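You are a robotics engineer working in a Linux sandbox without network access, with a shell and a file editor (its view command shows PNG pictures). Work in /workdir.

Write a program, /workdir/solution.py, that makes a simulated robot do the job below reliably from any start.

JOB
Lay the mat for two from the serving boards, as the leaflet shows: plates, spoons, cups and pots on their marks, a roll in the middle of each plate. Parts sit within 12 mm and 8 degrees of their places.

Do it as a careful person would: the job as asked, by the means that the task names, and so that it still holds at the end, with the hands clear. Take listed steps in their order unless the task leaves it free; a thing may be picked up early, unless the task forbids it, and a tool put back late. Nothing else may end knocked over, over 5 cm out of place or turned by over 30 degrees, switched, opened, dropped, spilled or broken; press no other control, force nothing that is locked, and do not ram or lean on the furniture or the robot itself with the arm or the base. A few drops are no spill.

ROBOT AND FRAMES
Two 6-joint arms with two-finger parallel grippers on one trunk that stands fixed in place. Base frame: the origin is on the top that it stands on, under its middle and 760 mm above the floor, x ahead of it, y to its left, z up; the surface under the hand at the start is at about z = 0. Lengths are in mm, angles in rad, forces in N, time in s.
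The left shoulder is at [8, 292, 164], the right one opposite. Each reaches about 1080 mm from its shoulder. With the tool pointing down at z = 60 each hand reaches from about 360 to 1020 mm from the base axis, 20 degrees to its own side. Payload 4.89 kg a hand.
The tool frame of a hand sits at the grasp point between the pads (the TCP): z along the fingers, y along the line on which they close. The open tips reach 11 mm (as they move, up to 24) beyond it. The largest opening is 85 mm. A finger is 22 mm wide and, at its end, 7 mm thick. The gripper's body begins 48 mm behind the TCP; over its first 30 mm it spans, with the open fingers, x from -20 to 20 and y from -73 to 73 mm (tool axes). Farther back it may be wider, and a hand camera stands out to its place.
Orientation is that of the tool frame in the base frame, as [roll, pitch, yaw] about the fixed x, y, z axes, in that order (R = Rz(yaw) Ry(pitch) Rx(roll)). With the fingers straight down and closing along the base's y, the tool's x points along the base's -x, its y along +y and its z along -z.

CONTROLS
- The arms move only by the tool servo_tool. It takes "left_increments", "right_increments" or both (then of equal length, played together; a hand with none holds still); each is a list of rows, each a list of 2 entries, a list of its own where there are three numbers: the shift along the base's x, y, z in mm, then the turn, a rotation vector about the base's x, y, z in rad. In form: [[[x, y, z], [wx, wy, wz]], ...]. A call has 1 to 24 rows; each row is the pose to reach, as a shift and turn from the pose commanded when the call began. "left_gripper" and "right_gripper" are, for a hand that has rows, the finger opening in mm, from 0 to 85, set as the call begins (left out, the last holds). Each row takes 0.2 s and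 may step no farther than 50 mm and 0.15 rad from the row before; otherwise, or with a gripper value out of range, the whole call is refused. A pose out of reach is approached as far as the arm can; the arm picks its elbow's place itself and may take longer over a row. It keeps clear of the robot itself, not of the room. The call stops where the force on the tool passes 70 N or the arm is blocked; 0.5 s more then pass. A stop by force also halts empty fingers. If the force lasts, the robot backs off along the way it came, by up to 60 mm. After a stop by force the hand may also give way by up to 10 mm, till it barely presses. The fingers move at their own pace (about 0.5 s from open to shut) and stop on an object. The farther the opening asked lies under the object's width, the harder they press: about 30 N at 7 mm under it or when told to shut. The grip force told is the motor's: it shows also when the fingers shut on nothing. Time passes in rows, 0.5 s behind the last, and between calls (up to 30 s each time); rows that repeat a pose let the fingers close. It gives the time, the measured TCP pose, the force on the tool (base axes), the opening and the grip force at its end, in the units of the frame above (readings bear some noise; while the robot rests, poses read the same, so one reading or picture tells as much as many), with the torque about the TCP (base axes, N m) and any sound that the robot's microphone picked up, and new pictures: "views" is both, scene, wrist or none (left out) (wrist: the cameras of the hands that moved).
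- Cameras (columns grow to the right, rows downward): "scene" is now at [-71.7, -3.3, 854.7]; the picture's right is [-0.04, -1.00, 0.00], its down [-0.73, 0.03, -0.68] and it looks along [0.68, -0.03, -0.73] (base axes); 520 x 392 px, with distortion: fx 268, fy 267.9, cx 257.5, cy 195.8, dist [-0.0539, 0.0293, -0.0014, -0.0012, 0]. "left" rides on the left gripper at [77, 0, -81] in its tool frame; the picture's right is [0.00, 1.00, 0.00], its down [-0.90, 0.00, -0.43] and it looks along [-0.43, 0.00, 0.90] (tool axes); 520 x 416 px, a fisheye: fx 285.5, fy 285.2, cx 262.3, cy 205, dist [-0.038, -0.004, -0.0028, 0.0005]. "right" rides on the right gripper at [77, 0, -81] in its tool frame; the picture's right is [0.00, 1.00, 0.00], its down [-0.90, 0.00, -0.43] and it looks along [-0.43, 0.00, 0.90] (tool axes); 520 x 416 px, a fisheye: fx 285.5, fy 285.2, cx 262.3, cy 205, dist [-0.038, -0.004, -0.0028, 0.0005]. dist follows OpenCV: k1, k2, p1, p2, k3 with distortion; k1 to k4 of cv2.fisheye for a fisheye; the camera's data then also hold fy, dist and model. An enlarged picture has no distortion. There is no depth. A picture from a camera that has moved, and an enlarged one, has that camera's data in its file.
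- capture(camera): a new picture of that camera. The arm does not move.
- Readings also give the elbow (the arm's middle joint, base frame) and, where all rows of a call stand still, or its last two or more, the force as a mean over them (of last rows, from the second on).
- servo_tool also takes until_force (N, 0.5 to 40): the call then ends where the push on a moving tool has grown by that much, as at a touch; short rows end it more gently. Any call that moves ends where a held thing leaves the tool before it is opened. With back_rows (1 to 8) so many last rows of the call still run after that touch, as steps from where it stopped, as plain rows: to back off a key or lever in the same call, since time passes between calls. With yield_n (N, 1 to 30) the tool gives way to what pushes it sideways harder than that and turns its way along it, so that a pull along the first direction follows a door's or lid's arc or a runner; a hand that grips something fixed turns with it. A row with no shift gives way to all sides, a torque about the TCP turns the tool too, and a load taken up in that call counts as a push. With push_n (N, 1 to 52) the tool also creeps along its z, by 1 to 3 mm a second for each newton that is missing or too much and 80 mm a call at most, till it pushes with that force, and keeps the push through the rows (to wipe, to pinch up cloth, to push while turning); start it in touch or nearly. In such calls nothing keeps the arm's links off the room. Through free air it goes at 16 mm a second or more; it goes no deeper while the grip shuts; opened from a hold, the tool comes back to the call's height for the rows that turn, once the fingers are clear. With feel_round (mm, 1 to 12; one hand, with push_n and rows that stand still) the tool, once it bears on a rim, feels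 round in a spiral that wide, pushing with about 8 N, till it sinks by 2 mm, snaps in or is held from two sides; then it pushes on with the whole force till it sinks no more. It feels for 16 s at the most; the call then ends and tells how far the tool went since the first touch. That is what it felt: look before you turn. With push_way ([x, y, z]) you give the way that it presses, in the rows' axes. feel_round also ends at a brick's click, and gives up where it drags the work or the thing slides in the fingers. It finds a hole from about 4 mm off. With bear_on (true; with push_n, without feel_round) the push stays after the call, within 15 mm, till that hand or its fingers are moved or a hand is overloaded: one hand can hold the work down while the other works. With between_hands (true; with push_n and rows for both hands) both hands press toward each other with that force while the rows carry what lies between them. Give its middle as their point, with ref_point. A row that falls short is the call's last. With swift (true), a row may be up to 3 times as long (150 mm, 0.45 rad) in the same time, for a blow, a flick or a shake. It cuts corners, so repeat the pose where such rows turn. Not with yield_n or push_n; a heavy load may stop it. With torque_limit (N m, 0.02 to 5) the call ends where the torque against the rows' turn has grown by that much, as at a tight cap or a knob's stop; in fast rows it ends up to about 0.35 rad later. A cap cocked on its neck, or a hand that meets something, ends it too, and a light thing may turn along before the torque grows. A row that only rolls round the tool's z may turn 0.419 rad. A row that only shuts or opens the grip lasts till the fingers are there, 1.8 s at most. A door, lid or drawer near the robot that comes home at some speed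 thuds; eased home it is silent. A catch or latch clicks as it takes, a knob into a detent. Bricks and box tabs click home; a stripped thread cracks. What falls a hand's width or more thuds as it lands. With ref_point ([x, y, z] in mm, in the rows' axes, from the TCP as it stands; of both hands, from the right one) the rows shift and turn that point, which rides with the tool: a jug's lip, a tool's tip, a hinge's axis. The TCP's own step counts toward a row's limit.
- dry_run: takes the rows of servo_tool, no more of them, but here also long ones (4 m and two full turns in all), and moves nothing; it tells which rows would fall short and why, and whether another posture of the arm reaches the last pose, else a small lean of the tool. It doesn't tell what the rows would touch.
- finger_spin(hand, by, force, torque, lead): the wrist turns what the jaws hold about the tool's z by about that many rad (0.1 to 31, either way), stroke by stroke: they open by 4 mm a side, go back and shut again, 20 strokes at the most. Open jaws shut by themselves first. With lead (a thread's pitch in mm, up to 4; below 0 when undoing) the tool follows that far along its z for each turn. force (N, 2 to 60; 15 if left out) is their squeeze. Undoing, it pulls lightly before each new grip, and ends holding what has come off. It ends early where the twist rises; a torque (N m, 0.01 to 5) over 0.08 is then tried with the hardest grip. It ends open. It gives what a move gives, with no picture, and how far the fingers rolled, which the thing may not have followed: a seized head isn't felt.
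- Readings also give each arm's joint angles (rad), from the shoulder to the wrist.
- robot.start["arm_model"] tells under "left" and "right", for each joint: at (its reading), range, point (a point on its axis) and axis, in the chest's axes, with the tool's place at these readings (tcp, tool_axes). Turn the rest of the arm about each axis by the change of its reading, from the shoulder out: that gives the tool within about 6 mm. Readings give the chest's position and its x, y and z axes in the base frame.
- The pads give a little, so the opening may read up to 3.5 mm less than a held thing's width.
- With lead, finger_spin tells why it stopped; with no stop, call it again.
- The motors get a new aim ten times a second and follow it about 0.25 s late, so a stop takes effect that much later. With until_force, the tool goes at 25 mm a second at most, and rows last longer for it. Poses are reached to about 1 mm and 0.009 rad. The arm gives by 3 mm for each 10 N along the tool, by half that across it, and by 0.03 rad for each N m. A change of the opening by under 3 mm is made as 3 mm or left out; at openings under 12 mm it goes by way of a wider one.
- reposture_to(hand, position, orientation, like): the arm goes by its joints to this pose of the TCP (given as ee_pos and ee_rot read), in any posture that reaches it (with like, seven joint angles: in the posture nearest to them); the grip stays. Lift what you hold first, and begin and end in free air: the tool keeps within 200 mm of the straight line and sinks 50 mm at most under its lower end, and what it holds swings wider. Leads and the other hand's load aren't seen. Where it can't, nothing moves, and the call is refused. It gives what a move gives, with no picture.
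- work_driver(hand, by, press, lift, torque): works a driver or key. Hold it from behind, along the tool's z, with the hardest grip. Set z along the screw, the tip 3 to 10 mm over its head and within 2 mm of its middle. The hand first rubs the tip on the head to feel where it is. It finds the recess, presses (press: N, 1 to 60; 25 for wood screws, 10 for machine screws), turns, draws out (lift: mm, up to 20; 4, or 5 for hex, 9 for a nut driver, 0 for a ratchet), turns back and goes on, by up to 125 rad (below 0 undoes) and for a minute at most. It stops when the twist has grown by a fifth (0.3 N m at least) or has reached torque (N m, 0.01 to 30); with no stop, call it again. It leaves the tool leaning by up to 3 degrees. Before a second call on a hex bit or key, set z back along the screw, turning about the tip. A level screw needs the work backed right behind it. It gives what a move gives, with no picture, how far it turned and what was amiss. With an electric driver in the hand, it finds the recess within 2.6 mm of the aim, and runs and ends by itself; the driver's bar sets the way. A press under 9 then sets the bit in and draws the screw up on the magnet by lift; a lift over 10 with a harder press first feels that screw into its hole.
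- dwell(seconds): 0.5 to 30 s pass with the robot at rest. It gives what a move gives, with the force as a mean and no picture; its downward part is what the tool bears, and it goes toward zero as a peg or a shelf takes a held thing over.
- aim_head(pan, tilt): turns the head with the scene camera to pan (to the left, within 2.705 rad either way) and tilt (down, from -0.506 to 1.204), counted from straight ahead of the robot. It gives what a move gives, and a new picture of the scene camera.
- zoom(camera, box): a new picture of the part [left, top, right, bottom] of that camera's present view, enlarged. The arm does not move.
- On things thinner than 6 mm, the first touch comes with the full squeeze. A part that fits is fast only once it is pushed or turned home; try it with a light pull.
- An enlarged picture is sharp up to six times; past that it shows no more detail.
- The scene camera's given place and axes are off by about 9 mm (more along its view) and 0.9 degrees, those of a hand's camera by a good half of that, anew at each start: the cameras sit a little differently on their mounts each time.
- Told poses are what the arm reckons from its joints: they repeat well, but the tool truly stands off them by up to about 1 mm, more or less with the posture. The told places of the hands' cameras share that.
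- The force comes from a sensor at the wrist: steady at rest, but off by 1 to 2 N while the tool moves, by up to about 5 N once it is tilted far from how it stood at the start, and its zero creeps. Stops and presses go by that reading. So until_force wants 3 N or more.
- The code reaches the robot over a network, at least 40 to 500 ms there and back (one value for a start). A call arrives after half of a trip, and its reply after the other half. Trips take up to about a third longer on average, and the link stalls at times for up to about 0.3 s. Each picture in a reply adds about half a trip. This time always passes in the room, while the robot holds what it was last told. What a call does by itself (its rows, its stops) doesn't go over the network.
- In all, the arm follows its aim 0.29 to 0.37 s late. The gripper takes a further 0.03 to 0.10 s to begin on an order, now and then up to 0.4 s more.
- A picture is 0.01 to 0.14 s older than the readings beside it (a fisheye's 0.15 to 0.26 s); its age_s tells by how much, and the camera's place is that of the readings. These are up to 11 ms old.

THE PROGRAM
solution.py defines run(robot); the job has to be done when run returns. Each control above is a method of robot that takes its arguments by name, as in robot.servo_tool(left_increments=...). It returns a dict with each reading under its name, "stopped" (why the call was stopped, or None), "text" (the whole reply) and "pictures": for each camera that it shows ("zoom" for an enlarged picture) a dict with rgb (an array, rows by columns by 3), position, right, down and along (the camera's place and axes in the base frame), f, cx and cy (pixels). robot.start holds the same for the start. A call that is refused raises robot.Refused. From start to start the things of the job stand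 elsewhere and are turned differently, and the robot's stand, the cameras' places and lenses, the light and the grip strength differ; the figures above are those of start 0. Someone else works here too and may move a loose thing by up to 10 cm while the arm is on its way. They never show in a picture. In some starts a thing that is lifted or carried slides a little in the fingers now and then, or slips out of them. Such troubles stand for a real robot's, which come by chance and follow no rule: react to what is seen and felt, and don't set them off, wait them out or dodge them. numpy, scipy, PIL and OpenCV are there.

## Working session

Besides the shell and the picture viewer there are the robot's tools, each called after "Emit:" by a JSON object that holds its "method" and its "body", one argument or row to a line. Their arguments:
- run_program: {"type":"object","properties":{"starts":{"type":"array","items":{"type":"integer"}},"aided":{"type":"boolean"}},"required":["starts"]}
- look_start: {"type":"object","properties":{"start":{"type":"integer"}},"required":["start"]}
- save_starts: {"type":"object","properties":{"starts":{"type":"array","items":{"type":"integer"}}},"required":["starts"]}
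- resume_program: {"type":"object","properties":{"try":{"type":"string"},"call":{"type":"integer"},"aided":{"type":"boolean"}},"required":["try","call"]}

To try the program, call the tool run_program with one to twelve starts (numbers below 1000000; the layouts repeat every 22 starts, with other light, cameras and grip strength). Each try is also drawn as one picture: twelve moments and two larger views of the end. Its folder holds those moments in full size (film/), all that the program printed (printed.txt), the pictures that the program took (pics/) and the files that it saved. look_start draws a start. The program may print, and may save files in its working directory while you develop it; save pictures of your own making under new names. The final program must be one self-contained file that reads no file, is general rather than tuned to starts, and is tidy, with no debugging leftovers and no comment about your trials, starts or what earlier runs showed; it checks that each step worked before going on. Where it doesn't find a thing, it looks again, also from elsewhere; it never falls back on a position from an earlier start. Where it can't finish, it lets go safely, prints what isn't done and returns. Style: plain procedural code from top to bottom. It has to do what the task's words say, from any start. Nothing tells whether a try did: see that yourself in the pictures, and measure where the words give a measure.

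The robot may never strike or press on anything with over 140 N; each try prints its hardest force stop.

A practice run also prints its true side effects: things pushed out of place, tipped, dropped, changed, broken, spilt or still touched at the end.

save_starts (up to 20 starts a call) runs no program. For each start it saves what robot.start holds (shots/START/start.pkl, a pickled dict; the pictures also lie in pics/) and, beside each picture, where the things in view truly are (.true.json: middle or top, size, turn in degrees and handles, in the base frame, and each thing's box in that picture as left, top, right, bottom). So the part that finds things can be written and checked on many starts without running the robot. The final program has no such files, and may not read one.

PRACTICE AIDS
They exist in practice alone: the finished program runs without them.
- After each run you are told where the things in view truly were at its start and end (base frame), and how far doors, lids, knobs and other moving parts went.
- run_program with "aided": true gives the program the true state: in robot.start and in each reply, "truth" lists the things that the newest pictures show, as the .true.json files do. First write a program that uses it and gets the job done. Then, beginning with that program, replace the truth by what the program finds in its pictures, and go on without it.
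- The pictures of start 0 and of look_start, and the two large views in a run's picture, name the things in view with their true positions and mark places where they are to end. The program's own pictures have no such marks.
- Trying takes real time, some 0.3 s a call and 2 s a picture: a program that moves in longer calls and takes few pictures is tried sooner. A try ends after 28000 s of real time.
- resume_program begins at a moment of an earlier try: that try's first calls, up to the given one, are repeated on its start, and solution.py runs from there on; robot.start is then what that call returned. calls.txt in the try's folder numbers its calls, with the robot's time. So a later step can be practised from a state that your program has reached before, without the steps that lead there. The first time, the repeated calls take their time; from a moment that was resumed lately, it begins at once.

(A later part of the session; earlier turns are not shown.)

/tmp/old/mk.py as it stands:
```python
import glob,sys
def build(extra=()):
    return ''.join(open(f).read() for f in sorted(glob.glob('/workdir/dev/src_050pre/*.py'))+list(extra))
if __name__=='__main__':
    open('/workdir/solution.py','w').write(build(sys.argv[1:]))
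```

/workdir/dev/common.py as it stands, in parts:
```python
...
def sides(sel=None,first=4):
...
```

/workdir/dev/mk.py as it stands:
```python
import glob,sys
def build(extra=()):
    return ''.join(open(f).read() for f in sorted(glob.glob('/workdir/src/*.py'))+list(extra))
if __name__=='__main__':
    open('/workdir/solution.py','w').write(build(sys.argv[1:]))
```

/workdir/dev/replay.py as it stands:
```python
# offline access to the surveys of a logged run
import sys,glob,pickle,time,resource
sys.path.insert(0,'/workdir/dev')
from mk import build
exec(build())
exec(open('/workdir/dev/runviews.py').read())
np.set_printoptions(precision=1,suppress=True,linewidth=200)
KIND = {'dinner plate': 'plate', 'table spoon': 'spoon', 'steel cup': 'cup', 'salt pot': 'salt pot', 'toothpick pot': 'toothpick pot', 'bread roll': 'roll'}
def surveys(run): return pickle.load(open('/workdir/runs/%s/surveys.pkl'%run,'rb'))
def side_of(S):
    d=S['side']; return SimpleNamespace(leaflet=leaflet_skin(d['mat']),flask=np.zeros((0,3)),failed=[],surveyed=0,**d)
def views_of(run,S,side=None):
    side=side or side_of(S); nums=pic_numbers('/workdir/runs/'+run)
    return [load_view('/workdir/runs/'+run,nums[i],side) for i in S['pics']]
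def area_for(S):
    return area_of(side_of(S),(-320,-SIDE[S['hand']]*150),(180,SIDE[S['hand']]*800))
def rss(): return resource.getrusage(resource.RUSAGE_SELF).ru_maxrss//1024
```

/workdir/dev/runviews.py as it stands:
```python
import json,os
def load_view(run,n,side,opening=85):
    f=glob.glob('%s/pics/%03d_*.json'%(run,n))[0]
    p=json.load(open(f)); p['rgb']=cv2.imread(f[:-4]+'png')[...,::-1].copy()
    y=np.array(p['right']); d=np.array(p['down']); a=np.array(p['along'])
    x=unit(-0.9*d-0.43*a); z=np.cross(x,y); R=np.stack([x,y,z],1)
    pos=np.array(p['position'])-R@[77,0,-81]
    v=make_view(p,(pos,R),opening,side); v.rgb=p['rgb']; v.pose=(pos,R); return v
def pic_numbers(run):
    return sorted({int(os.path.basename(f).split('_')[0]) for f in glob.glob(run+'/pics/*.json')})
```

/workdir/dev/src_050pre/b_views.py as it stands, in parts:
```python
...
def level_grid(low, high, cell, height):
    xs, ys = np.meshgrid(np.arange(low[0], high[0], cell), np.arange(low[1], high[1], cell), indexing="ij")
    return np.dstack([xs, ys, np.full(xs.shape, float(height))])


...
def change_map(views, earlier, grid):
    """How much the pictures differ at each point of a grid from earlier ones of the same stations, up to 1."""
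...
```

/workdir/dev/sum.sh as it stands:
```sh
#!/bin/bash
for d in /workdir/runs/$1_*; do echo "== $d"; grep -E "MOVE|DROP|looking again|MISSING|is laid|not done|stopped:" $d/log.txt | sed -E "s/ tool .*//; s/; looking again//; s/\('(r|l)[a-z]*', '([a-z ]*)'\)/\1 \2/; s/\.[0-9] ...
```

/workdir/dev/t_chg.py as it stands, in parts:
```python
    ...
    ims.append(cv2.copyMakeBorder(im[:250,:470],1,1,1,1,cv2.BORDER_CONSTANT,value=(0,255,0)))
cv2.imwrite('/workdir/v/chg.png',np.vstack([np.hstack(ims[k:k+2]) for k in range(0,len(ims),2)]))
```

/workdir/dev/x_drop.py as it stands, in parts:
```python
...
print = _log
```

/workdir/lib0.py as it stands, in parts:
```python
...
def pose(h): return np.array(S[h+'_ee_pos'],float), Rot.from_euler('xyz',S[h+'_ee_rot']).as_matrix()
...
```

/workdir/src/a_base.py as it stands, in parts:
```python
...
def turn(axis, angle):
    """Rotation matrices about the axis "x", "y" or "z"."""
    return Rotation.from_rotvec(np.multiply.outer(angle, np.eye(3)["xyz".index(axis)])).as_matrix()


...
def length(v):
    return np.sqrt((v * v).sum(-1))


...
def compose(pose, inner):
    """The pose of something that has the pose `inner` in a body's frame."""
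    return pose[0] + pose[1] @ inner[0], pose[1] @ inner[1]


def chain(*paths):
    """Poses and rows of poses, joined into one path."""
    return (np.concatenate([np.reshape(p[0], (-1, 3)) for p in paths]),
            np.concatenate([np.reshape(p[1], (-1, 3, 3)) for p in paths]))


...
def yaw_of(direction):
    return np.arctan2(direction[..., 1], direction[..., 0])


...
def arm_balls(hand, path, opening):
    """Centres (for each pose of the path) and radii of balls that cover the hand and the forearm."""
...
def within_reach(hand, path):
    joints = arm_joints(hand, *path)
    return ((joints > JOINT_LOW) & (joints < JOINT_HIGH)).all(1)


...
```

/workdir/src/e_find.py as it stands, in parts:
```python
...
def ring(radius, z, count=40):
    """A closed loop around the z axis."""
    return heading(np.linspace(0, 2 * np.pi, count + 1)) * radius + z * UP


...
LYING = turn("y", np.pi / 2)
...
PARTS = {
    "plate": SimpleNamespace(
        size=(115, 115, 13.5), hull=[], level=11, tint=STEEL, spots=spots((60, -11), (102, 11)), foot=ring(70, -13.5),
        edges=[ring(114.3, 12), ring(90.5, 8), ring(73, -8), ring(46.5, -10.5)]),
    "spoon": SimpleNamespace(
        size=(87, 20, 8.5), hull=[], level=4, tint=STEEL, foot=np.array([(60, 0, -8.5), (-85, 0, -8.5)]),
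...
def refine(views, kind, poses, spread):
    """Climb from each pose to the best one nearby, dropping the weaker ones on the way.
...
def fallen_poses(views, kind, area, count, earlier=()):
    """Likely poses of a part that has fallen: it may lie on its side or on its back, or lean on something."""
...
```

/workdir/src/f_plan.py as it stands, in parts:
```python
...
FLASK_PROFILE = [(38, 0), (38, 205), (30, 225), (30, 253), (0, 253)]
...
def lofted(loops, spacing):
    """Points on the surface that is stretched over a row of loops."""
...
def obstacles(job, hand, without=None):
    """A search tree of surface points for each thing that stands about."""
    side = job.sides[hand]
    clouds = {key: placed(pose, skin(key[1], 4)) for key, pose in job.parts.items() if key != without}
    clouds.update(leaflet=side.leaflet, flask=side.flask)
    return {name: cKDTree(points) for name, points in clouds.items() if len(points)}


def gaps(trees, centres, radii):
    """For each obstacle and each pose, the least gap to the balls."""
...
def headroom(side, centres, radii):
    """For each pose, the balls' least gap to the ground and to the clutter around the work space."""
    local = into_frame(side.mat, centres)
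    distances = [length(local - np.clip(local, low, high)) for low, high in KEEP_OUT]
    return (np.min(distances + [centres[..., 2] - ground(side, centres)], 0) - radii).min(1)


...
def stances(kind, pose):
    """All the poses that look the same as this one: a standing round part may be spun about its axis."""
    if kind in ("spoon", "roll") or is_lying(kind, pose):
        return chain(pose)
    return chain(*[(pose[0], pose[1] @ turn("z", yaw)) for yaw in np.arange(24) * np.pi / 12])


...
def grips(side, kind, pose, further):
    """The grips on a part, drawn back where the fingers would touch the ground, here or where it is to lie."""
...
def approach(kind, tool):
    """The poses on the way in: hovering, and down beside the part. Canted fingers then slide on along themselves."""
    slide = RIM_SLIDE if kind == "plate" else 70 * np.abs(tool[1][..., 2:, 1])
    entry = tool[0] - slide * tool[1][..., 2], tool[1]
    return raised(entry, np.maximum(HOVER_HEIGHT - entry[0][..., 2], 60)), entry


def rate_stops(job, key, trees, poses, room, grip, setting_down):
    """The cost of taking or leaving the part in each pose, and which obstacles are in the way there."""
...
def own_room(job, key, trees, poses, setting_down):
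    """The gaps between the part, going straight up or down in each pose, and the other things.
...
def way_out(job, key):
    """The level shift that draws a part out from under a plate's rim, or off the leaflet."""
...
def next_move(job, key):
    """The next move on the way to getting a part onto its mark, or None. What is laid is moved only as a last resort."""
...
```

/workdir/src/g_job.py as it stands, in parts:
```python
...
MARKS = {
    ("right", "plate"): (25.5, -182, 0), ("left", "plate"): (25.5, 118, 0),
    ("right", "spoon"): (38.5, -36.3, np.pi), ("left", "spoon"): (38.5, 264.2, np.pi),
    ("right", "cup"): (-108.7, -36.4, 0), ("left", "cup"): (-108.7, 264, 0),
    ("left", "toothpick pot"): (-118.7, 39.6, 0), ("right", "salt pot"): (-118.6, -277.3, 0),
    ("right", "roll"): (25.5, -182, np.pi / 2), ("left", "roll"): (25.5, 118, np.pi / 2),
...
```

Emit:
{"method": "run_program", "body": {
  "starts": [8,9,14,17],
  "aided": true
}}

```text
start 8: the program ran to its end; ended at 2115 s after 957 calls; force stops 0; side effects: place roll on the floor; picture: runs/054_start8/film.png
truly, at the start (base frame, mm): dinner plate middle [675.0, -643.0, 22.0], turned 90.0 degrees; table spoon middle [705.0, -485.0, 16.0], turned 180.0 degrees; steel cup middle [853.0, -478.0, 44.0], turned -171.0 degrees; bread roll middle [850.0, -731.0, 28.0], turned 89.0 degrees; salt pot middle [887.0, -653.0, 45.0], turned -98.0 degrees; dinner plate middle [690.0, 363.0, 22.0], turned 90.0 degrees; table spoon middle [705.0, 196.0, 16.0], turned -5.0 degrees; steel cup middle [893.0, 201.0, 44.0], turned -180.0 degrees; bread roll middle [866.0, 347.0, 28.0], turned -16.0 degrees; toothpick pot middle [858.0, 472.0, 45.0], turned -11.0 degrees; table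 laying leaflet middle [535.0, -140.0, 143.0], turned 90.0 degrees; toothpick tube middle [263.0, -311.0, 11.0], turned -44.0 degrees; lid middle [249.0, -326.0, 11.0], turned -44.0 degrees; bag of snacks middle [296.0, -196.0, 32.0]; printed table mat middle [760.0, -140.0, 2.0], turned 90.0 degrees; bag of rolls middle [253.0, -20.0, 30.0]
truly, at the end (base frame, mm): dinner plate middle [788.0, -321.0, 18.0], turned 90.0 degrees; table spoon middle [798.0, -176.0, 12.0], turned -180.0 degrees; steel cup middle [652.0, -176.0, 40.0], turned -140.0 degrees; bread roll middle [787.0, -321.0, 27.0], turned 90.0 degrees; salt pot middle [642.0, -417.0, 41.0], turned -93.0 degrees; dinner plate middle [784.0, -20.0, 18.0], turned -14.0 degrees; table spoon middle [798.0, 128.0, 12.0], turned -177.0 degrees; steel cup middle [709.0, 189.0, 32.0], turned -163.0 degrees; bread roll middle [2157.0, -125.0, -735.0], turned -140.0 degrees; toothpick pot middle [641.0, -100.0, 41.0], turned -57.0 degrees; left serving board middle [725.0, -610.0, 4.0], turned 90.0 degrees; right serving board middle [740.0, 330.0, 4.0], turned 90.0 degrees; orange flask middle [600.0, 555.0, 124.0], turned -90.0 degrees; red cloth middle [408.0, -751.0, 13.0], its own corners [[357.0, -620.0, 3.0], [331.0, -769.0, 6.0], [351.0, -842.0, 23.0], [466.0, -649.0, 21.0]], 51% lying open

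start 9: the program ran to its end; ended at 1571 s after 756 calls; force stops 0; side effects: none; picture: runs/054_start9/film.png
truly, at the start (base frame, mm): dinner plate middle [650.0, -627.0, 22.0], turned -175.0 degrees; table spoon middle [704.0, -354.0, 14.0], turned -7.0 degrees; steel cup middle [884.0, -366.0, 44.0], turned 127.0 degrees; bread roll middle [866.0, -481.0, 28.0], turned 2.0 degrees; salt pot middle [886.0, -604.0, 45.0], turned 113.0 degrees; dinner plate middle [690.0, 463.0, 22.0], turned 90.0 degrees; table spoon middle [718.0, 276.0, 13.0], turned -17.0 degrees; steel cup middle [880.0, 293.0, 44.0], turned 178.0 degrees; bread roll middle [920.0, 400.0, 26.0], turned -86.0 degrees; toothpick pot middle [870.0, 480.0, 45.0], turned 90.0 degrees; table laying leaflet middle [535.0, -40.0, 143.0], turned 90.0 degrees; left serving board middle [725.0, -510.0, 4.0], turned 90.0 degrees; red cloth middle [408.0, -651.0, 13.0], its own corners [[357.0, -520.0, 3.0], [330.0, -669.0, 6.0], [351.0, -742.0, 23.0], [466.0, -549.0, 21.0]], 51% lying open; printed table mat middle [760.0, -40.0, 2.0], turned 90.0 degrees; bag of rolls middle [253.0, 80.0, 30.0]; bag of snacks middle [296.0, -96.0, 32.0]
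truly, at the end (base frame, mm): dinner plate middle [786.0, -225.0, 18.0], turned -144.0 degrees; table spoon middle [799.0, -77.0, 12.0], turned 180.0 degrees; steel cup middle [649.0, -76.0, 40.0], turned -172.0 degrees; bread roll middle [786.0, -222.0, 27.0], turned 91.0 degrees; salt pot middle [640.0, -322.0, 41.0], turned -145.0 degrees; dinner plate middle [783.0, 79.0, 18.0], turned -15.0 degrees; table spoon middle [798.0, 221.0, 12.0], turned 178.0 degrees; steel cup middle [649.0, 222.0, 40.0], turned -56.0 degrees; bread roll middle [751.0, 57.0, 25.0], turned 114.0 degrees; toothpick pot middle [641.0, 0.0, 41.0], turned 52.0 degrees; left serving board middle [725.0, -510.0, 4.0], turned 90.0 degrees; right serving board middle [740.0, 430.0, 4.0], turned 90.0 degrees; orange flask middle [600.0, 655.0, 124.0], turned -90.0 degrees; red cloth middle [408.0, -651.0, 13.0], its own corners [[357.0, -520.0, 3.0], [330.0, -669.0, 6.0], [351.0, -742.0, 23.0], [466.0, -549.0, 21.0]], 51% lying open

start 14: the program ran to its end; ended at 1981 s after 915 calls; force stops 0; side effects: place roll on the floor; picture: runs/054_start14/film.png
truly, at the start (base frame, mm): dinner plate middle [675.0, -543.0, 22.0], turned 90.0 degrees; table spoon middle [705.0, -385.0, 16.0], turned 180.0 degrees; steel cup middle [842.0, -343.0, 42.0], turned 0.0 degrees; bread roll middle [908.0, -477.0, 26.0], turned 145.0 degrees; salt pot middle [859.0, -643.0, 45.0], turned -48.0 degrees; dinner plate middle [618.0, 484.0, 22.0], turned -3.0 degrees; table spoon middle [689.0, 316.0, 16.0], turned 179.0 degrees; steel cup middle [862.0, 316.0, 44.0], turned -3.0 degrees; bread roll middle [862.0, 487.0, 28.0], turned -168.0 degrees; toothpick pot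 middle [856.0, 560.0, 45.0], turned 60.0 degrees; table laying leaflet middle [535.0, -40.0, 143.0], turned 90.0 degrees; left serving board middle [725.0, -510.0, 4.0], turned 90.0 degrees; pot holder middle [292.0, 287.0, 9.0]; bag of rolls middle [253.0, 80.0, 30.0]; printed table mat middle [760.0, -40.0, 2.0], turned 90.0 degrees; right serving board middle [712.0, 441.0, 4.0], turned 89.0 degrees
truly, at the end (base frame, mm): dinner plate middle [788.0, -225.0, 18.0], turned 103.0 degrees; table spoon middle [799.0, -77.0, 12.0], turned -180.0 degrees; steel cup middle [652.0, -75.0, 40.0], turned -151.0 degrees; bread roll middle [973.0, -294.0, -733.0], turned -33.0 degrees; salt pot middle [642.0, -317.0, 41.0], turned 46.0 degrees; dinner plate middle [789.0, 74.0, 18.0], turned 57.0 degrees; table spoon middle [799.0, 225.0, 12.0], turned 180.0 degrees; steel cup middle [651.0, 221.0, 40.0], turned 103.0 degrees; bread roll middle [787.0, 77.0, 27.0], turned 90.0 degrees; toothpick pot middle [642.0, -1.0, 41.0], turned 34.0 degrees; right serving board middle [712.0, 441.0, 4.0], turned 89.0 degrees; left serving board middle [725.0, -510.0, 4.0], turned 90.0 degrees

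start 17: the program ran to its end; ended at 2841 s after 1055 calls; force stops 0; side effects: none; picture: runs/054_start17/film.png
truly, at the start (base frame, mm): dinner plate middle [675.0, -543.0, 22.0], turned 90.0 degrees; table spoon middle [667.0, -387.0, 16.0], turned -4.0 degrees; steel cup middle [879.0, -352.0, 43.0], turned -176.0 degrees; bread roll middle [855.0, -480.0, 28.0], turned 180.0 degrees; salt pot middle [892.0, -557.0, 45.0], turned -155.0 degrees; dinner plate middle [690.0, 463.0, 22.0], turned 90.0 degrees; table spoon middle [660.0, 267.0, 10.0], turned 1.0 degrees; steel cup middle [907.0, 323.0, 44.0], turned 152.0 degrees; bread roll middle [870.0, 400.0, 28.0], turned 180.0 degrees; toothpick pot middle [833.0, 632.0, 18.0], turned 3.0 degrees; table laying leaflet middle [535.0, -40.0, 143.0], turned 90.0 degrees; printed table mat middle [760.0, -40.0, 2.0], turned 90.0 degrees; left serving board middle [725.0, -510.0, 4.0], turned 90.0 degrees; red cloth middle [408.0, -651.0, 13.0], its own corners [[357.0, -520.0, 3.0], [330.0, -669.0, 6.0], [351.0, -742.0, 23.0], [466.0, -549.0, 21.0]], 51% lying open; right serving board middle [740.0, 430.0, 4.0], turned 90.0 degrees; toothpick tube middle [263.0, -211.0, 11.0], turned -44.0 degrees
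truly, at the end (base frame, mm): dinner plate middle [788.0, -227.0, 18.0], turned 104.0 degrees; table spoon middle [799.0, -77.0, 12.0], turned -179.0 degrees; steel cup middle [1820.0, -546.0, -735.0], turned -92.0 degrees; bread roll middle [787.0, -225.0, 27.0], turned 91.0 degrees; salt pot middle [833.0, -583.0, 26.0], turned 175.0 degrees; dinner plate middle [782.0, 80.0, 18.0], turned 0.0 degrees; table spoon middle [798.0, 223.0, 12.0], turned -179.0 degrees; steel cup middle [649.0, 220.0, 40.0], turned -78.0 degrees; bread roll middle [783.0, 79.0, 27.0], turned 91.0 degrees; toothpick pot middle [641.0, -1.0, 41.0], turned 132.0 degrees; left serving board middle [725.0, -510.0, 4.0], turned 90.0 degrees; right serving board middle [740.0, 430.0, 4.0], turned 90.0 degrees; red cloth middle [408.0, -651.0, 13.0], its own corners [[357.0, -520.0, 3.0], [330.0, -669.0, 6.0], [351.0, -742.0, 23.0], [466.0, -549.0, 21.0]], 51% lying open
```

```bash
cd /workdir; dev/sum.sh 054 100 | grep -v "MOVE . plate"
```

```text
== /workdir/runs/054_start14
[38] MOVE r cup cost 92 [ 842 -342 43] -> [ 855 -563 42 ]
[48] DROP right cup [ 844 -385 129] tip 0.26
[85] MISSING r roll 0.04723003005205567
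[99] MISSING r roll 0.04208069900825943
[125] MISSING r roll 0.05502471591411549
[139] MISSING r roll 0.047407325673623144
[153] MISSING r roll 0.04185551169517474
[179] MOVE r spoon cost 52 [ 706 -386 14 ] -> [799 -77 12]
[188] DROP right spoon [ 759 -209 144] tip 0.30
[225] MISSING r roll 0.04536714617126566
[239] MISSING r roll 0.04169139185161043
[239] MOVE r spoon cost 60 [ 758 -220 25] -> [799 -77 12]
[264] MISSING r roll 0.053743504300886986
[278] MISSING r roll 0.04548434563657744
[292] MISSING r roll 0.040851025593300935
[292] MOVE l spoon cost 37 [690 315 14] -> [799 223 12]
[301] DROP left spoon [731 280 79] tip 0.09
[338] MOVE l spoon cost 28 [732 272 10] -> [799 223 12]
[363] MOVE r cup cost 77 [ 852 -474 32] -> [652 -77 40 ]
[389] MISSING r roll 0.03259959876871959
[403] MISSING r roll 0.026977974143505307
[417] MISSING r roll 0.02647110315611968
[417] MOVE l cup cost 24 [860 315 43] -> [652 223 40 ]
[426] DROP left cup [821 298 104] tip 0.15
[463] MOVE l cup cost 32 [759 349 33] -> [652 223 40 ]
[489] MOVE l toothpick pot cost 52 [855 559 45] -> [641 -0 41 ]
[498] DROP left toothpick pot [780 361 161 ] tip 0.25
[535] MOVE l toothpick pot cost 57 [769 306 26] -> [641 -0 41 ]
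[560] MOVE r salt pot cost 39 [ 859 -644 45] -> [ 642 -318 41 ]
[569] DROP right salt pot [ 776 -520 171] tip 0.13
[606] MISSING r roll 0.027171959653399642
[620] MISSING r roll 0.02737089296948034
[620] MOVE r salt pot cost 45 [ 845 -485 26] -> [ 642 -318 41 ]
[646] MISSING r roll 0.029922366755931382
[660] MISSING r roll 0.0264750714727429
[674] MISSING r roll 0.0255377308309501
[674] the right roll is not to be seen
[702] MISSING r roll 0.02653154062821485
[716] MISSING r roll 0.024945515665420817
[716] the right roll is not to be seen
[744] MISSING r roll 0.026469853220271886
[758] MISSING r roll 0.025517927385251438
[758] the right roll is not to be seen
[786] MISSING r roll 0.026194930066588056
[800] MISSING r roll 0.02549221525809845
[800] the right roll is not to be seen
[828] MISSING r roll 0.02686531200675935
[828] MOVE l roll cost 45 [861 486 28] -> [787 75 26]
[838] DROP left roll [818 246 105] tip 0.04
[875] MOVE l roll cost 42 [920 403 20 ] -> [787 75 26]
[915] MISSING r roll 0.030519367406888973
[915] not done: roll (right)
== /workdir/runs/054_start17
[38] MOVE r cup cost 117 [ 879 -351 44] -> [ 831 -610 42 ]
[47] DROP right cup [ 868 -404 190] tip 0.23
[84] MISSING r cup 0.10799499778100534
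[98] MISSING r cup 0.1180695252874202
[126] MISSING r cup 0.12968546427989455
[140] MISSING r cup 0.11594165012168232
[154] MISSING r cup 0.13049521077592377
[182] MOVE r spoon cost 62 [ 666 -387 14] -> [799 -76 12]
[191] DROP right spoon [ 698 -312 145] tip 0.26
[228] MISSING r cup 0.11305310009058646
[242] MISSING r cup 0.14452512635740725
[242] MOVE r spoon cost 86 [ 721 -272 24 ] -> [799 -76 12]
[269] MISSING r cup 0.14920274761123478
[283] MISSING r cup 0.12864946884648756
[297] MISSING r cup 0.140373785443184
[297] MOVE l spoon cost 76 [657 266 8] -> [677 387 16]
[307] DROP left spoon [673 368 68] tip 0.11
[344] MOVE l spoon cost 47 [672 371 15] -> [798 223 12]
[369] the right cup is not to be seen
[397] MISSING r cup 0.12835733321052806
[411] MISSING r cup 0.14944206888911163
[411] the right cup is not to be seen
[439] MISSING r cup 0.11928727843549006
[453] MISSING r cup 0.14109300008062417
[453] the right cup is not to be seen
[481] MISSING r cup 0.11485988731664157
[495] MISSING r cup 0.1489556197757917
[495] the right cup is not to be seen
[523] MISSING r cup 0.12153213578535853
[523] MOVE l cup cost 26 [904 321 43 ] -> [651 223 40 ]
[532] DROP left cup [745 260 103] tip 0.24
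[569] MOVE l cup cost 54 [730 327 34] -> [651 223 40 ]
[595] MOVE l toothpick pot cost 59 [830 630 19] -> [641 -1 41 ]
[604] DROP left toothpick pot [742 346 149] tip 0.10
[641] MOVE l toothpick pot cost 57 [750 286 26] -> [641 -1 41 ]
[667] MOVE r salt pot cost 40 [ 892 -558 45] -> [ 642 -317 41 ]
[676] DROP right salt pot [ 842 -509 171] tip 0.18
[713] MOVE r cup cost 92 [ 824 -582 30] -> [ 735 -490 42 ]
[736] the cup slipped out
[764] MOVE r cup cost 88 [ 830 -584 32] -> [ 711 -526 42 ]
[783] the fingers missed the cup
[811] MISSING r salt pot 0.3694301653828263
[825] MISSING r salt pot 0.3433304951310069
[825] the right salt pot is not to be seen
[853] MISSING r salt pot 0.37013884059530866
[867] MISSING r salt pot 0.34517152433665027
[867] the right salt pot is not to be seen
[895] MISSING r salt pot 0.35277323983219344
[895] MOVE r roll cost 74 [ 855 -480 29] -> [ 787 -224 26]
[905] DROP right roll [ 829 -384 146] tip 0.20
[942] MISSING r salt pot 0.2382206799752513
[942] MOVE r roll cost 52 [ 872 -420 28] -> [ 787 -224 26]
[968] MISSING r salt pot 0.3260172183835938
[968] MOVE l roll cost 44 [869 399 27] -> [783 78 26]
[978] DROP left roll [816 200 104] tip 0.26
[1015] MOVE l roll cost 37 [817 329 29] -> [783 78 26]
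[1055] MISSING r salt pot 0.32439515064634006
[1055] not done: cup (right), salt pot (right)
== /workdir/runs/054_start8
[92] MOVE r spoon cost 54 [ 704 -485 14] -> [ 798 -176 12]
[101] DROP right spoon [ 778 -242 135] tip 0.28
[138] MOVE r spoon cost 101 [ 781 -237 28] -> [ 798 -176 12]
[163] MOVE r spoon cost 62 [ 790 -158 11] -> [ 798 -176 12]
[188] MOVE l spoon cost 65 [703 196 14] -> [798 124 12]
[197] DROP left spoon [725 180 80] tip 0.17
[234] MOVE l spoon cost 57 [718 185 14] -> [798 124 12]
[259] MOVE r cup cost 32 [ 850 -479 43] -> [ 651 -176 40 ]
[263] the cup is not where it was seen
[291] MOVE r cup cost 30 [ 769 -504 42] -> [ 651 -176 40 ]
[318] MOVE l cup cost 24 [891 201 43] -> [651 124 40 ]
[328] DROP left cup [745 154 104] tip 0.29
[366] MISSING l cup 0.15813757572843684
[380] MISSING l cup 0.14374479970171705
[380] the left cup is not to be seen
[408] MISSING l cup 0.14104870508913425
[422] MISSING l cup 0.14431568143459073
[422] the left cup is not to be seen
[450] MISSING l cup 0.1347531832785109
[464] MISSING l cup 0.1429422533553775
[464] the left cup is not to be seen
[492] MISSING l cup 0.16079890484046064
[492] MOVE l toothpick pot cost 48 [856 472 43] -> [ 641 -100 41 ]
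[501] DROP left toothpick pot [775 256 169] tip 0.27
[538] MISSING l cup 0.14486529574420165
[538] MOVE l toothpick pot cost 73 [815 186 25] -> [ 641 -100 41 ]
[563] MOVE r salt pot cost 28 [ 886 -653 45] -> [ 641 -417 41 ]
[572] DROP right salt pot [ 771 -542 86] tip 0.24
[609] MOVE r salt pot cost 20 [ 763 -554 45] -> [ 641 -417 41 ]
[635] MOVE r roll cost 41 [ 848 -731 27] -> [ 786 -322 26]
[645] DROP right roll [ 812 -493 105 ] tip 0.07
[682] MOVE r roll cost 37 [ 815 -483 30] -> [ 786 -322 26]
[708] MOVE l roll cost 50 [864 347 29 ] -> [784 -20 26]
[719] DROP left roll [813 113 105] tip 0.21
[756] MISSING l cup 0.15035596879533175
[756] MOVE l roll cost 440 [783 217 26] -> [761 240 26 ]
[782] MOVE l roll cost 415 [764 243 27] -> [785 264 26 ]
[808] MISSING l cup 0.20101440636169285
[808] MOVE l roll cost 36 [784 263 18] -> [784 -20 26]
[812] the roll is not where it was seen
[840] MISSING l cup 0.162623942992185
[840] MOVE l roll cost 40 [784 263 20] -> [784 -20 26]
[866] MOVE l roll cost 455 [781 -14 25] -> [845 240 26 ]
[892] MISSING l cup 0.1981074124211936
[892] MOVE l roll cost 35 [846 239 17] -> [783 -20 26]
[915] the left hand was held up on its way (stopped in row 5 (left hand): the held thing left the to
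[943] MISSING l cup 0.1651627738960215
[943] MISSING l roll 0.044899844555930275
[957] not done: cup (left), roll (left)
== /workdir/runs/054_start9
[38] MOVE r spoon cost 116 [ 702 -353 13] -> [753 -74 12]
[47] DROP right spoon [ 720 -252 59] tip 0.03
[84] MOVE r spoon cost 106 [ 718 -253 11] -> [753 -74 12]
[164] MOVE r spoon cost 49 [752 -73 10] -> [798 -76 12]
[191] MOVE l spoon cost 69 [717 275 12] -> [798 224 12]
[201] DROP left spoon [753 252 165] tip 0.15
[238] MOVE l spoon cost 61 [742 279 13 ] -> [798 224 12]
[263] MOVE r cup cost 31 [ 882 -367 43] -> [651 -76 40 ]
[272] DROP right cup [ 745 -194 128] tip 0.17
[309] MOVE r cup cost 87 [ 816 -248 30] -> [651 -76 40 ]
[335] MOVE l cup cost 25 [878 294 43] -> [651 223 40 ]
[344] DROP left cup [748 253 104] tip 0.17
[381] MOVE l cup cost 46 [740 296 32] -> [651 223 40 ]
[407] MOVE l toothpick pot cost 54 [868 479 45] -> [641 -0 41 ]
[411] the toothpick pot is not where it was seen
[439] MOVE l toothpick pot cost 54 [869 479 44] -> [641 -0 41 ]
[465] MOVE r salt pot cost 33 [ 884 -604 45] -> [ 641 -317 41 ]
[474] DROP right salt pot [ 729 -421 131] tip 0.10
[511] MOVE r salt pot cost 21 [ 722 -480 29 ] -> [ 641 -317 41 ]
[537] MOVE r roll cost 45 [ 864 -481 29] -> [ 785 -223 26]
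[547] DROP right roll [ 848 -427 107] tip 0.08
[584] MOVE r roll cost 41 [ 811 -433 28] -> [ 785 -223 26]
[610] MOVE l roll cost 56 [919 400 25] -> [784 78 26]
[621] DROP left roll [809 140 103] tip 0.11
[658] the left roll is out of reach
[686] the left roll is out of reach
[714] the left roll is out of reach
[756] not done: roll (left)
```

```bash
cd /workdir && cat dev/crop.py; python - <<'E'
import pickle
for r in ('054_start8','054_start9'):
    S=pickle.load(open('/workdir/runs/%s/surveys.pkl'%r,'rb')); print(len(S),[(i,s['hand'][0],len(s['pics']),s['pics'][-1]) for i,s in enumerate(S)])
E
grep -E "^\[(366|380|756|782|808|840|866|892)\] +(cup|roll|MISS)" runs/054_start8/log.txt | cut -c1-160; grep -E "^\[(658|686)\] +(roll|MISS)" runs/054_start9/log.txt | cut -c1-160
```

```text
# crops around a 3D point in the views of a survey:  crop.py RUN survey x y z [half_mm]
import sys
exec(open('/workdir/dev/replay.py').read())
def crops(views, p, half=70, size=260, draw=None, cols=5):
    ims=[]
    for v in views:
        c=project(v,np.array(p,float)); d=(np.array(p)-v.place)@v.axes[2]
        if d<50 or not (0<c[0]<v.rgb.shape[1] and 0<c[1]<v.rgb.shape[0]): continue
        s=size/2/(half*v.focal[0]/d)
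        M=np.array([[s,0,size/2-s*c[0]],[0,s,size/2-s*c[1]]])
        im=cv2.warpAffine(v.rgb[...,::-1],M,(size,size),flags=cv2.INTER_CUBIC)
        for kind,pose,col in draw or []:
            pts=outline(kind,pose,v)[0]; px=project(v,placed(pose,pts))@M[:,:2].T+M[:,2]
            for q in px: cv2.circle(im,(int(q[0]),int(q[1])),1,col,-1)
        ims.append(im)
    if not ims: return np.zeros((size,size*cols,3),np.uint8)
    while len(ims)%cols: ims.append(ims[0]*0)
    return np.vstack([np.hstack(ims[i:i+cols]) for i in range(0,len(ims),cols)])
if __name__=='__main__':
    run=sys.argv[1]; S=surveys(run)[int(sys.argv[2])]; views=views_of(run,S)
    cv2.imwrite('/workdir/v/crop.png',crops(views,[float(a) for a in sys.argv[3:6]],float(sys.argv[6]) if len(sys.argv)>6 else 70))
32 [(0, 'r', 8, 9), (1, 'l', 8, 18), (2, 'r', 7, 26), (3, 'l', 7, 34), (4, 'r', 14, 49), (5, 'r', 7, 57), (6, 'r', 7, 65), (7, 'l', 14, 80), (8, 'l', 7, 88), (9, 'r', 14, 103), (10, 'r', 7, 111), (11, 'l', 14, 126), (12, 'l', 21, 133), (13, 'l', 14, 147), (14, 'l', 21, 154), (15, 'l', 14, 168), (16, 'l', 21, 175), (17, 'l', 14, 189), (18, 'l', 14, 204), (19, 'l', 7, 212), (20, 'r', 14, 227), (21, 'r', 7, 235), (22, 'r', 14, 250), (23, 'r', 7, 258), (24, 'l', 14, 273), (25, 'l', 7, 281), (26, 'l', 7, 289), (27, 'l', 14, 304), (28, 'l', 7, 312), (29, 'l', 7, 320), (30, 'l', 14, 335), (31, 'r', 7, 342)]
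24 [(0, 'r', 8, 9), (1, 'l', 8, 18), (2, 'r', 14, 33), (3, 'r', 7, 41), (4, 'r', 7, 49), (5, 'l', 7, 57), (6, 'r', 7, 65), (7, 'l', 14, 80), (8, 'l', 7, 88), (9, 'r', 14, 103), (10, 'r', 7, 111), (11, 'l', 14, 126), (12, 'l', 7, 134), (13, 'l', 14, 149), (14, 'l', 7, 157), (15, 'r', 14, 172), (16, 'r', 7, 180), (17, 'r', 14, 195), (18, 'r', 7, 203), (19, 'l', 14, 218), (20, 'l', 14, 232), (21, 'l', 14, 246), (22, 'l', 14, 260), (23, 'r', 7, 267)]
[366]      MISSING ('left', 'cup') 0.15813757572843684
[366]      roll          [864.3 347.3  29.5] yaw -16.7 tilt 0 sc 0.55    err [-1.7  0.3  1.5] yaw -0.7 tilt 0
[380]      MISSING ('left', 'cup') 0.14374479970171705
[380]      roll          [864.4 347.4  29.2] yaw -16.9 tilt 0 sc 0.56    err [-1.6  0.4  1.2] yaw -0.9 tilt 0
[756]      MISSING ('left', 'cup') 0.15035596879533175
[756]      roll          [783.4 217.8  26.3] yaw -13.5 tilt 180 sc 0.26    err [-0.6  0.8 -0.7] yaw -1.5 tilt 170
[782]      cup           [544.4 385.1  37.6] yaw 3.9 tilt 6 sc 0.17    
[782]      roll          [764.1 243.3  27.1] yaw 83.8 tilt 180 sc 0.28    err [-0.9  0.3  0.1] yaw 176.8 tilt 170
[808]      MISSING ('left', 'cup') 0.20101440636169285
[808]      roll          [784.4 263.6  18.3] yaw 94.1 tilt 3 sc 0.28    err [-1.6 -0.4 -8.7] yaw -177.9 tilt 170
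[840]      MISSING ('left', 'cup') 0.162623942992185
[840]      roll          [784.6 263.8  20.1] yaw 93.2 tilt 2 sc 0.26    err [-1.4 -0.2 -6.9] yaw -178.8 tilt 170
[866]      cup           [545.  341.1  43.2] yaw -1.1 tilt 7 sc 0.17    
[866]      roll          [781.  -14.   25.6] yaw 80.4 tilt 180 sc 0.27    err [-1.   0.   0.6] yaw 178.4 tilt 170
[892]      MISSING ('left', 'cup') 0.1981074124211936
[892]      roll          [846.2 239.5  17.6] yaw 94.6 tilt 7 sc 0.31    err [-0.8 -0.5 -9.4] yaw -177.4 tilt 170
[658]      roll          [750.1  57.3  25.8] yaw 110.3 tilt 180 sc 0.33    err [-0.9  0.3  0.8] yaw -3.7 tilt 169
[686]      roll          [750.2  57.4  26. ] yaw 110.7 tilt 180 sc 0.32    err [-0.8  0.4  1. ] yaw -3.3 tilt 169
```

```bash
cd /workdir && python dev/crop.py 054_start8 11 709 189 32 && cp v/crop.png v/c1.png && python dev/crop.py 054_start8 26 786 264 27 && cp v/crop.png v/c2.png && python -c "
import cv2,numpy as np
cv2.imwrite('/workdir/v/crop.png',np.vstack([cv2.imread('/workdir/v/c1.png'),cv2.imread('/workdir/v/c2.png')]))"
```

```text
(no output)
```

View /workdir/v/crop.png

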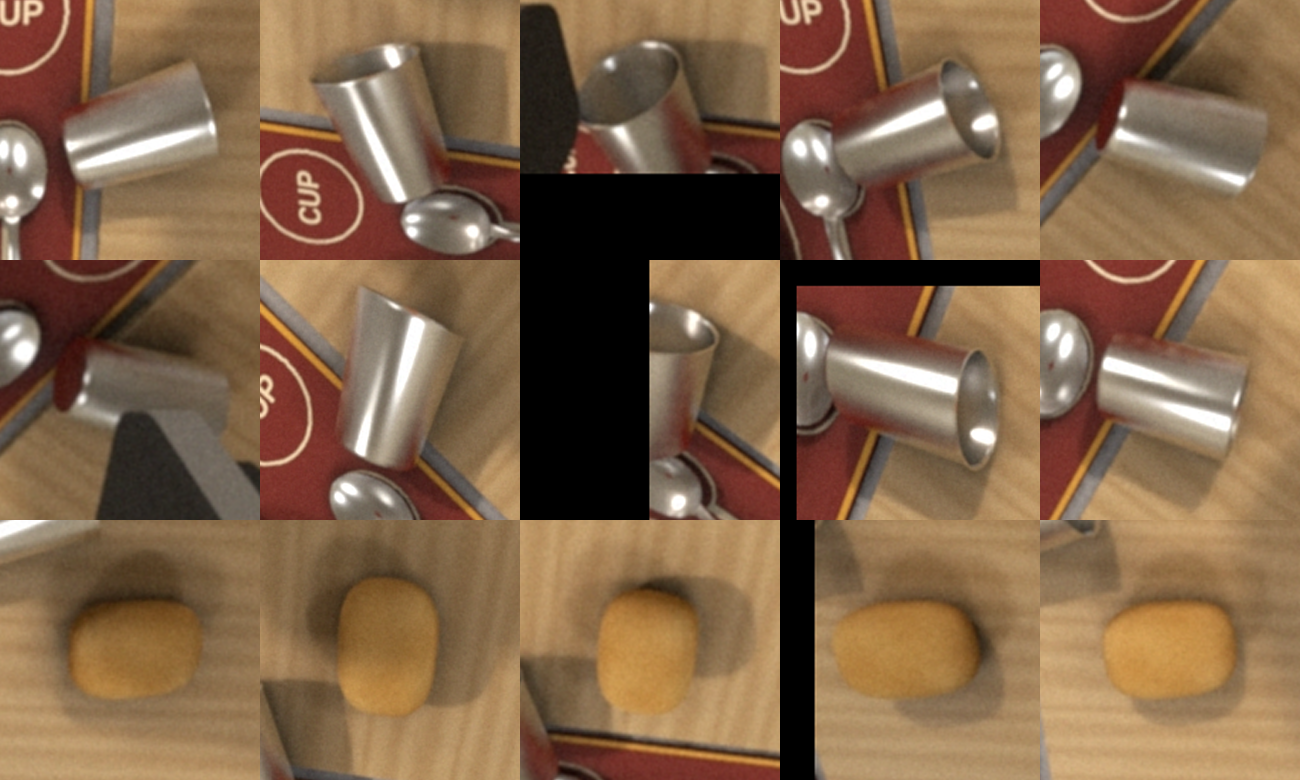

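```bash
cd /workdir && cat > dev/t_miss.py <<'E'
# t_miss.py RUN survey earlier kind x y z
exec(open('/workdir/dev/replay.py').read())
run=sys.argv[1]; SS=surveys(run); S=SS[int(sys.argv[2])]; E=SS[int(sys.argv[3])]; kind=sys.argv[4]; p=np.array(sys.argv[5:8],float)
side=side_of(S); views=views_of(run,S,side); earlier=views_of(run,E,side)[:7]; area=area_for(S)
f=refine(views,kind,[(p,turn('z',y)@LYING) for y in np.arange(0,6.28,0.2)],(2,2,2,.05,.05,.05)); print('true',f.score,f.pose[0],f.pose[1][:,2]*10)
g=level_grid(*area,2,30); c=change_map(views,earlier,g); i=np.unravel_index(length(g-p).argmin(),c.shape); print('change',c[i],c.max())
cv2.imwrite('/workdir/v/chg.png',cv2.resize((c[::-1,::-1]*255).astype(np.uint8),None,fx=2,fy=2))
for e in (earlier,()):
    P=fallen_poses(views,kind,area,20 if e else 50,e); print(len(P),[(i,q[0].astype(int).tolist(),int(np.degrees(yaw_of(q[1][:,2])))) for i,q in enumerate(P) if length(q[0]-p)<25][:14])
    size=PARTS[kind].size; r=refine(views,kind,P,(4,4,3,4/max(size),4/max(size),3/max(size))); print(r.score,r.pose[0],r.pose[1][:,2]*10)
print(sorted({tuple(q[0].astype(int).tolist()) for q in fallen_poses(views,kind,area,20,earlier)[::6]}))
E
OMP_NUM_THREADS=1 python dev/t_miss.py 054_start8 11 8 cup 709 189 32
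cat > dev/t_state.py <<'E'
# t_state.py RUN survey hand kind : plan from a logged state
exec(open('/workdir/dev/replay.py').read())
def state(run,i):
    SS=surveys(run)[:i+1]; last={S['hand']:S for S in SS}
    job=SimpleNamespace(parts=dict(SS[-1]['parts']),laid=set(),tries=dict.fromkeys(MARKS,3),sides={h:side_of(S) for h,S in last.items()})
    job.sides['left'].flask=np.array([600,job.sides['left'].mat[1]+695,0])+lofted([ring(*size) for size in FLASK_PROFILE], 6)
    return job
if __name__=='__main__':
    job=state(sys.argv[1],int(sys.argv[2])); key=h,kind=sys.argv[3],sys.argv[4]
    trees=obstacles(job,h,key); pose=job.parts[key]; print(pose[0],way_out(job,key)); starts=stances(kind,pose); sr=own_room(job,key,trees,starts,False)
    for g in grips(job.sides[h],kind,pose,True):
        tool=compose(starts,g); hover,entry=approach(kind,tool); path=chain(tool,entry,hover)
        c,r=arm_balls(h,path,g.fingers.wide); G=gaps(trees,c,r).min(1)
        print('pos %s z %s cam %.1f w%d c%.0f gap %.1f %s reach %s head %.1f take %.0f'%(g.pos,tool[1][0][:,2],tool[1][0][2,0],g.fingers.wide,g.cost,G.min(),list(trees)[G.argmin()],within_reach(h,path).all(),headroom(job.sides[h],c,r).min(),rate_stops(job,key,trees,starts,sr,g,False)[0].min()))
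    plan=next_move(job,key); print(plan and (plan.key,plan.cost,plan.goal))
E
OMP_NUM_THREADS=1 python dev/t_state.py 054_start8 25 left roll; OMP_NUM_THREADS=1 python dev/t_state.py 054_start9 19 left roll
```

```text
true 0.16449473552315705 [709.2 191.7  31.7] [-3.5  9.4  0.3]
change 0.7528826 0.944589
120 []
0.16246796629057336 [ 653.3 -173.4   33.2] [-2.4 -9.6  1.1]
100 []
0.1618982910120455 [ 653.4 -173.5   33.6] [-2.3 -9.6  1.3]
[(639, -227, 32), (639, -219, 32), (641, -227, 32), (651, -171, 32), (653, -169, 32), (657, -167, 32), (657, -165, 32), (671, 192, 32), (675, -185, 32), (675, 198, 32), (677, 202, 32), (737, 188, 32), (739, 184, 32), (885, 208, 32), (885, 210, 32), (909, 220, 32), (909, 254, 32), (935, 198, 32), (935, 204, 32)]
[764.1 243.3  27.1] [0. 0. 0.]
pos [ 2.7 -0.  -1.4] z [-0.1 -0.9 -0.5] cam 0.9 w72 c0 gap -44.5 flask reach True head 4.8 take inf
pos [ 5.7 -0.  -3.1] z [-0.1 -0.9 -0.5] cam 0.9 w72 c12 gap -42.3 flask reach True head 6.4 take inf
pos [ 3.9 -0.  -2.8] z [-0.1 -0.8 -0.6] cam 0.8 w72 c0 gap -41.8 flask reach True head 5.3 take inf
pos [ 5.3 -0.  -3.8] z [-0.1 -0.8 -0.6] cam 0.8 w72 c12 gap -42.5 flask reach True head 6.3 take inf
pos [ 4.1 -0.  -4. ] z [-0.1 -0.7 -0.7] cam 0.7 w72 c0 gap -32.1 flask reach True head 5.8 take inf
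pos [ 4.7 -0.  -4.5] z [-0.1 -0.7 -0.7] cam 0.7 w72 c12 gap -31.7 flask reach True head 6.3 take inf
pos [ 4.1 -0.  -4. ] z [-0.1 -0.7 -0.7] cam -0.7 w72 c0 gap -32.1 flask reach True head 5.8 take inf
pos [ 4.7 -0.  -4.5] z [-0.1 -0.7 -0.7] cam -0.7 w72 c12 gap -31.7 flask reach True head 6.3 take inf
pos [ 0. -0. -4.] z [ 0. -0. -1.] cam 0.0 w72 c0 gap 45.0 ('right', 'plate') reach True head 7.2 take 1
pos [ 0.  -0.  -6.5] z [ 0. -0. -1.] cam 0.0 w72 c12 gap 45.0 ('right', 'plate') reach True head 9.7 take 1
pos [ 0. -0. -4.] z [ 0. -0. -1.] cam -0.0 w72 c0 gap 45.0 ('right', 'plate') reach True head 7.2 take 1
pos [ 0.  -0.  -6.5] z [ 0. -0. -1.] cam -0.0 w72 c12 gap 45.0 ('right', 'plate') reach True head 9.7 take 1
pos [-4.1 -0.  -4. ] z [ 0.1  0.7 -0.7] cam -0.7 w72 c0 gap -6.8 ('left', 'plate') reach True head 5.8 take inf
pos [-4.7 -0.  -4.5] z [ 0.1  0.7 -0.7] cam -0.7 w72 c12 gap -6.8 ('left', 'plate') reach True head 6.3 take inf
pos [-4.1 -0.  -4. ] z [ 0.1  0.7 -0.7] cam 0.7 w72 c0 gap 28.6 ('left', 'spoon') reach True head 5.8 take 3
pos [-4.7 -0.  -4.5] z [ 0.1  0.7 -0.7] cam 0.7 w72 c12 gap 29.1 ('left', 'spoon') reach True head 6.3 take 2
pos [-3.9 -0.  -2.8] z [ 0.1  0.8 -0.6] cam 0.8 w72 c0 gap 11.6 ('left', 'spoon') reach True head 5.3 take 18
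pos [-5.3 -0.  -3.8] z [ 0.1  0.8 -0.6] cam 0.8 w72 c12 gap 12.7 ('left', 'spoon') reach True head 6.3 take 17
pos [-2.7 -0.  -1.4] z [ 0.1  0.9 -0.5] cam 0.9 w72 c0 gap -3.1 ('left', 'spoon') reach True head 4.8 take 3019
pos [-5.7 -0.  -3.1] z [ 0.1  0.9 -0.5] cam 0.9 w72 c12 gap -1.6 ('left', 'spoon') reach True head 6.4 take 3026
(('left', 'roll'), np.float64(414.7053455850514), (array([785.9, 264.4,  26. ]), array([[ 0.,  1.,  0.],
       [ 1., -0., -0.],
       [ 0.,  0., -1.]])))
[750.1  57.3  25.8] [ 0. -0.  0.]
pos [ 2.7 -0.  -1.4] z [ 0.3 -0.8 -0.5] cam 0.9 w72 c0 gap -17.9 ('left', 'plate') reach True head 7.5 take inf
pos [ 5.7 -0.  -3.1] z [ 0.3 -0.8 -0.5] cam 0.9 w72 c12 gap -16.3 ('left', 'plate') reach True head 9.1 take inf
pos [ 3.9 -0.  -2.8] z [ 0.3 -0.8 -0.6] cam 0.8 w72 c0 gap -2.1 ('left', 'plate') reach True head 8.0 take inf
pos [ 5.3 -0.  -3.8] z [ 0.3 -0.8 -0.6] cam 0.8 w72 c12 gap -1.6 ('left', 'plate') reach True head 9.0 take inf
pos [ 4.1 -0.  -4. ] z [ 0.2 -0.7 -0.7] cam 0.7 w72 c0 gap -1.7 ('left', 'plate') reach True head 8.5 take inf
pos [ 4.7 -0.  -4.5] z [ 0.2 -0.7 -0.7] cam 0.7 w72 c12 gap -1.6 ('left', 'plate') reach True head 9.0 take inf
pos [ 4.1 -0.  -4. ] z [ 0.2 -0.7 -0.7] cam -0.7 w72 c0 gap -8.8 ('left', 'plate') reach True head 8.5 take inf
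pos [ 4.7 -0.  -4.5] z [ 0.2 -0.7 -0.7] cam -0.7 w72 c12 gap -8.1 ('left', 'plate') reach True head 9.0 take inf
pos [ 0. -0. -4.] z [ 0.  0. -1.] cam 0.0 w72 c0 gap -2.6 ('left', 'plate') reach True head 9.9 take inf
pos [ 0.  -0.  -6.5] z [ 0.  0. -1.] cam 0.0 w72 c12 gap -0.5 ('left', 'plate') reach True head 12.4 take inf
pos [ 0. -0. -4.] z [ 0.  0. -1.] cam -0.0 w72 c0 gap -2.6 ('left', 'plate') reach True head 9.9 take inf
pos [ 0.  -0.  -6.5] z [ 0.  0. -1.] cam -0.0 w72 c12 gap -0.5 ('left', 'plate') reach True head 12.4 take inf
pos [-4.1 -0.  -4. ] z [-0.2  0.7 -0.7] cam -0.7 w72 c0 gap -16.2 leaflet reach False head 8.5 take inf
pos [-4.7 -0.  -4.5] z [-0.2  0.7 -0.7] cam -0.7 w72 c12 gap -16.3 leaflet reach False head 9.0 take inf
pos [-4.1 -0.  -4. ] z [-0.2  0.7 -0.7] cam 0.7 w72 c0 gap -16.2 leaflet reach False head 8.5 take inf
pos [-4.7 -0.  -4.5] z [-0.2  0.7 -0.7] cam 0.7 w72 c12 gap -16.3 leaflet reach False head 9.0 take inf
pos [-3.9 -0.  -2.8] z [-0.3  0.8 -0.6] cam 0.8 w72 c0 gap -23.3 leaflet reach False head 8.0 take inf
pos [-5.3 -0.  -3.8] z [-0.3  0.8 -0.6] cam 0.8 w72 c12 gap -23.4 leaflet reach False head 9.0 take inf
pos [-2.7 -0.  -1.4] z [-0.3  0.8 -0.5] cam 0.9 w72 c0 gap -29.3 leaflet reach False head 7.5 take inf
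pos [-5.7 -0.  -3.1] z [-0.3  0.8 -0.5] cam 0.9 w72 c12 gap -29.8 leaflet reach False head 9.1 take inf
None
```

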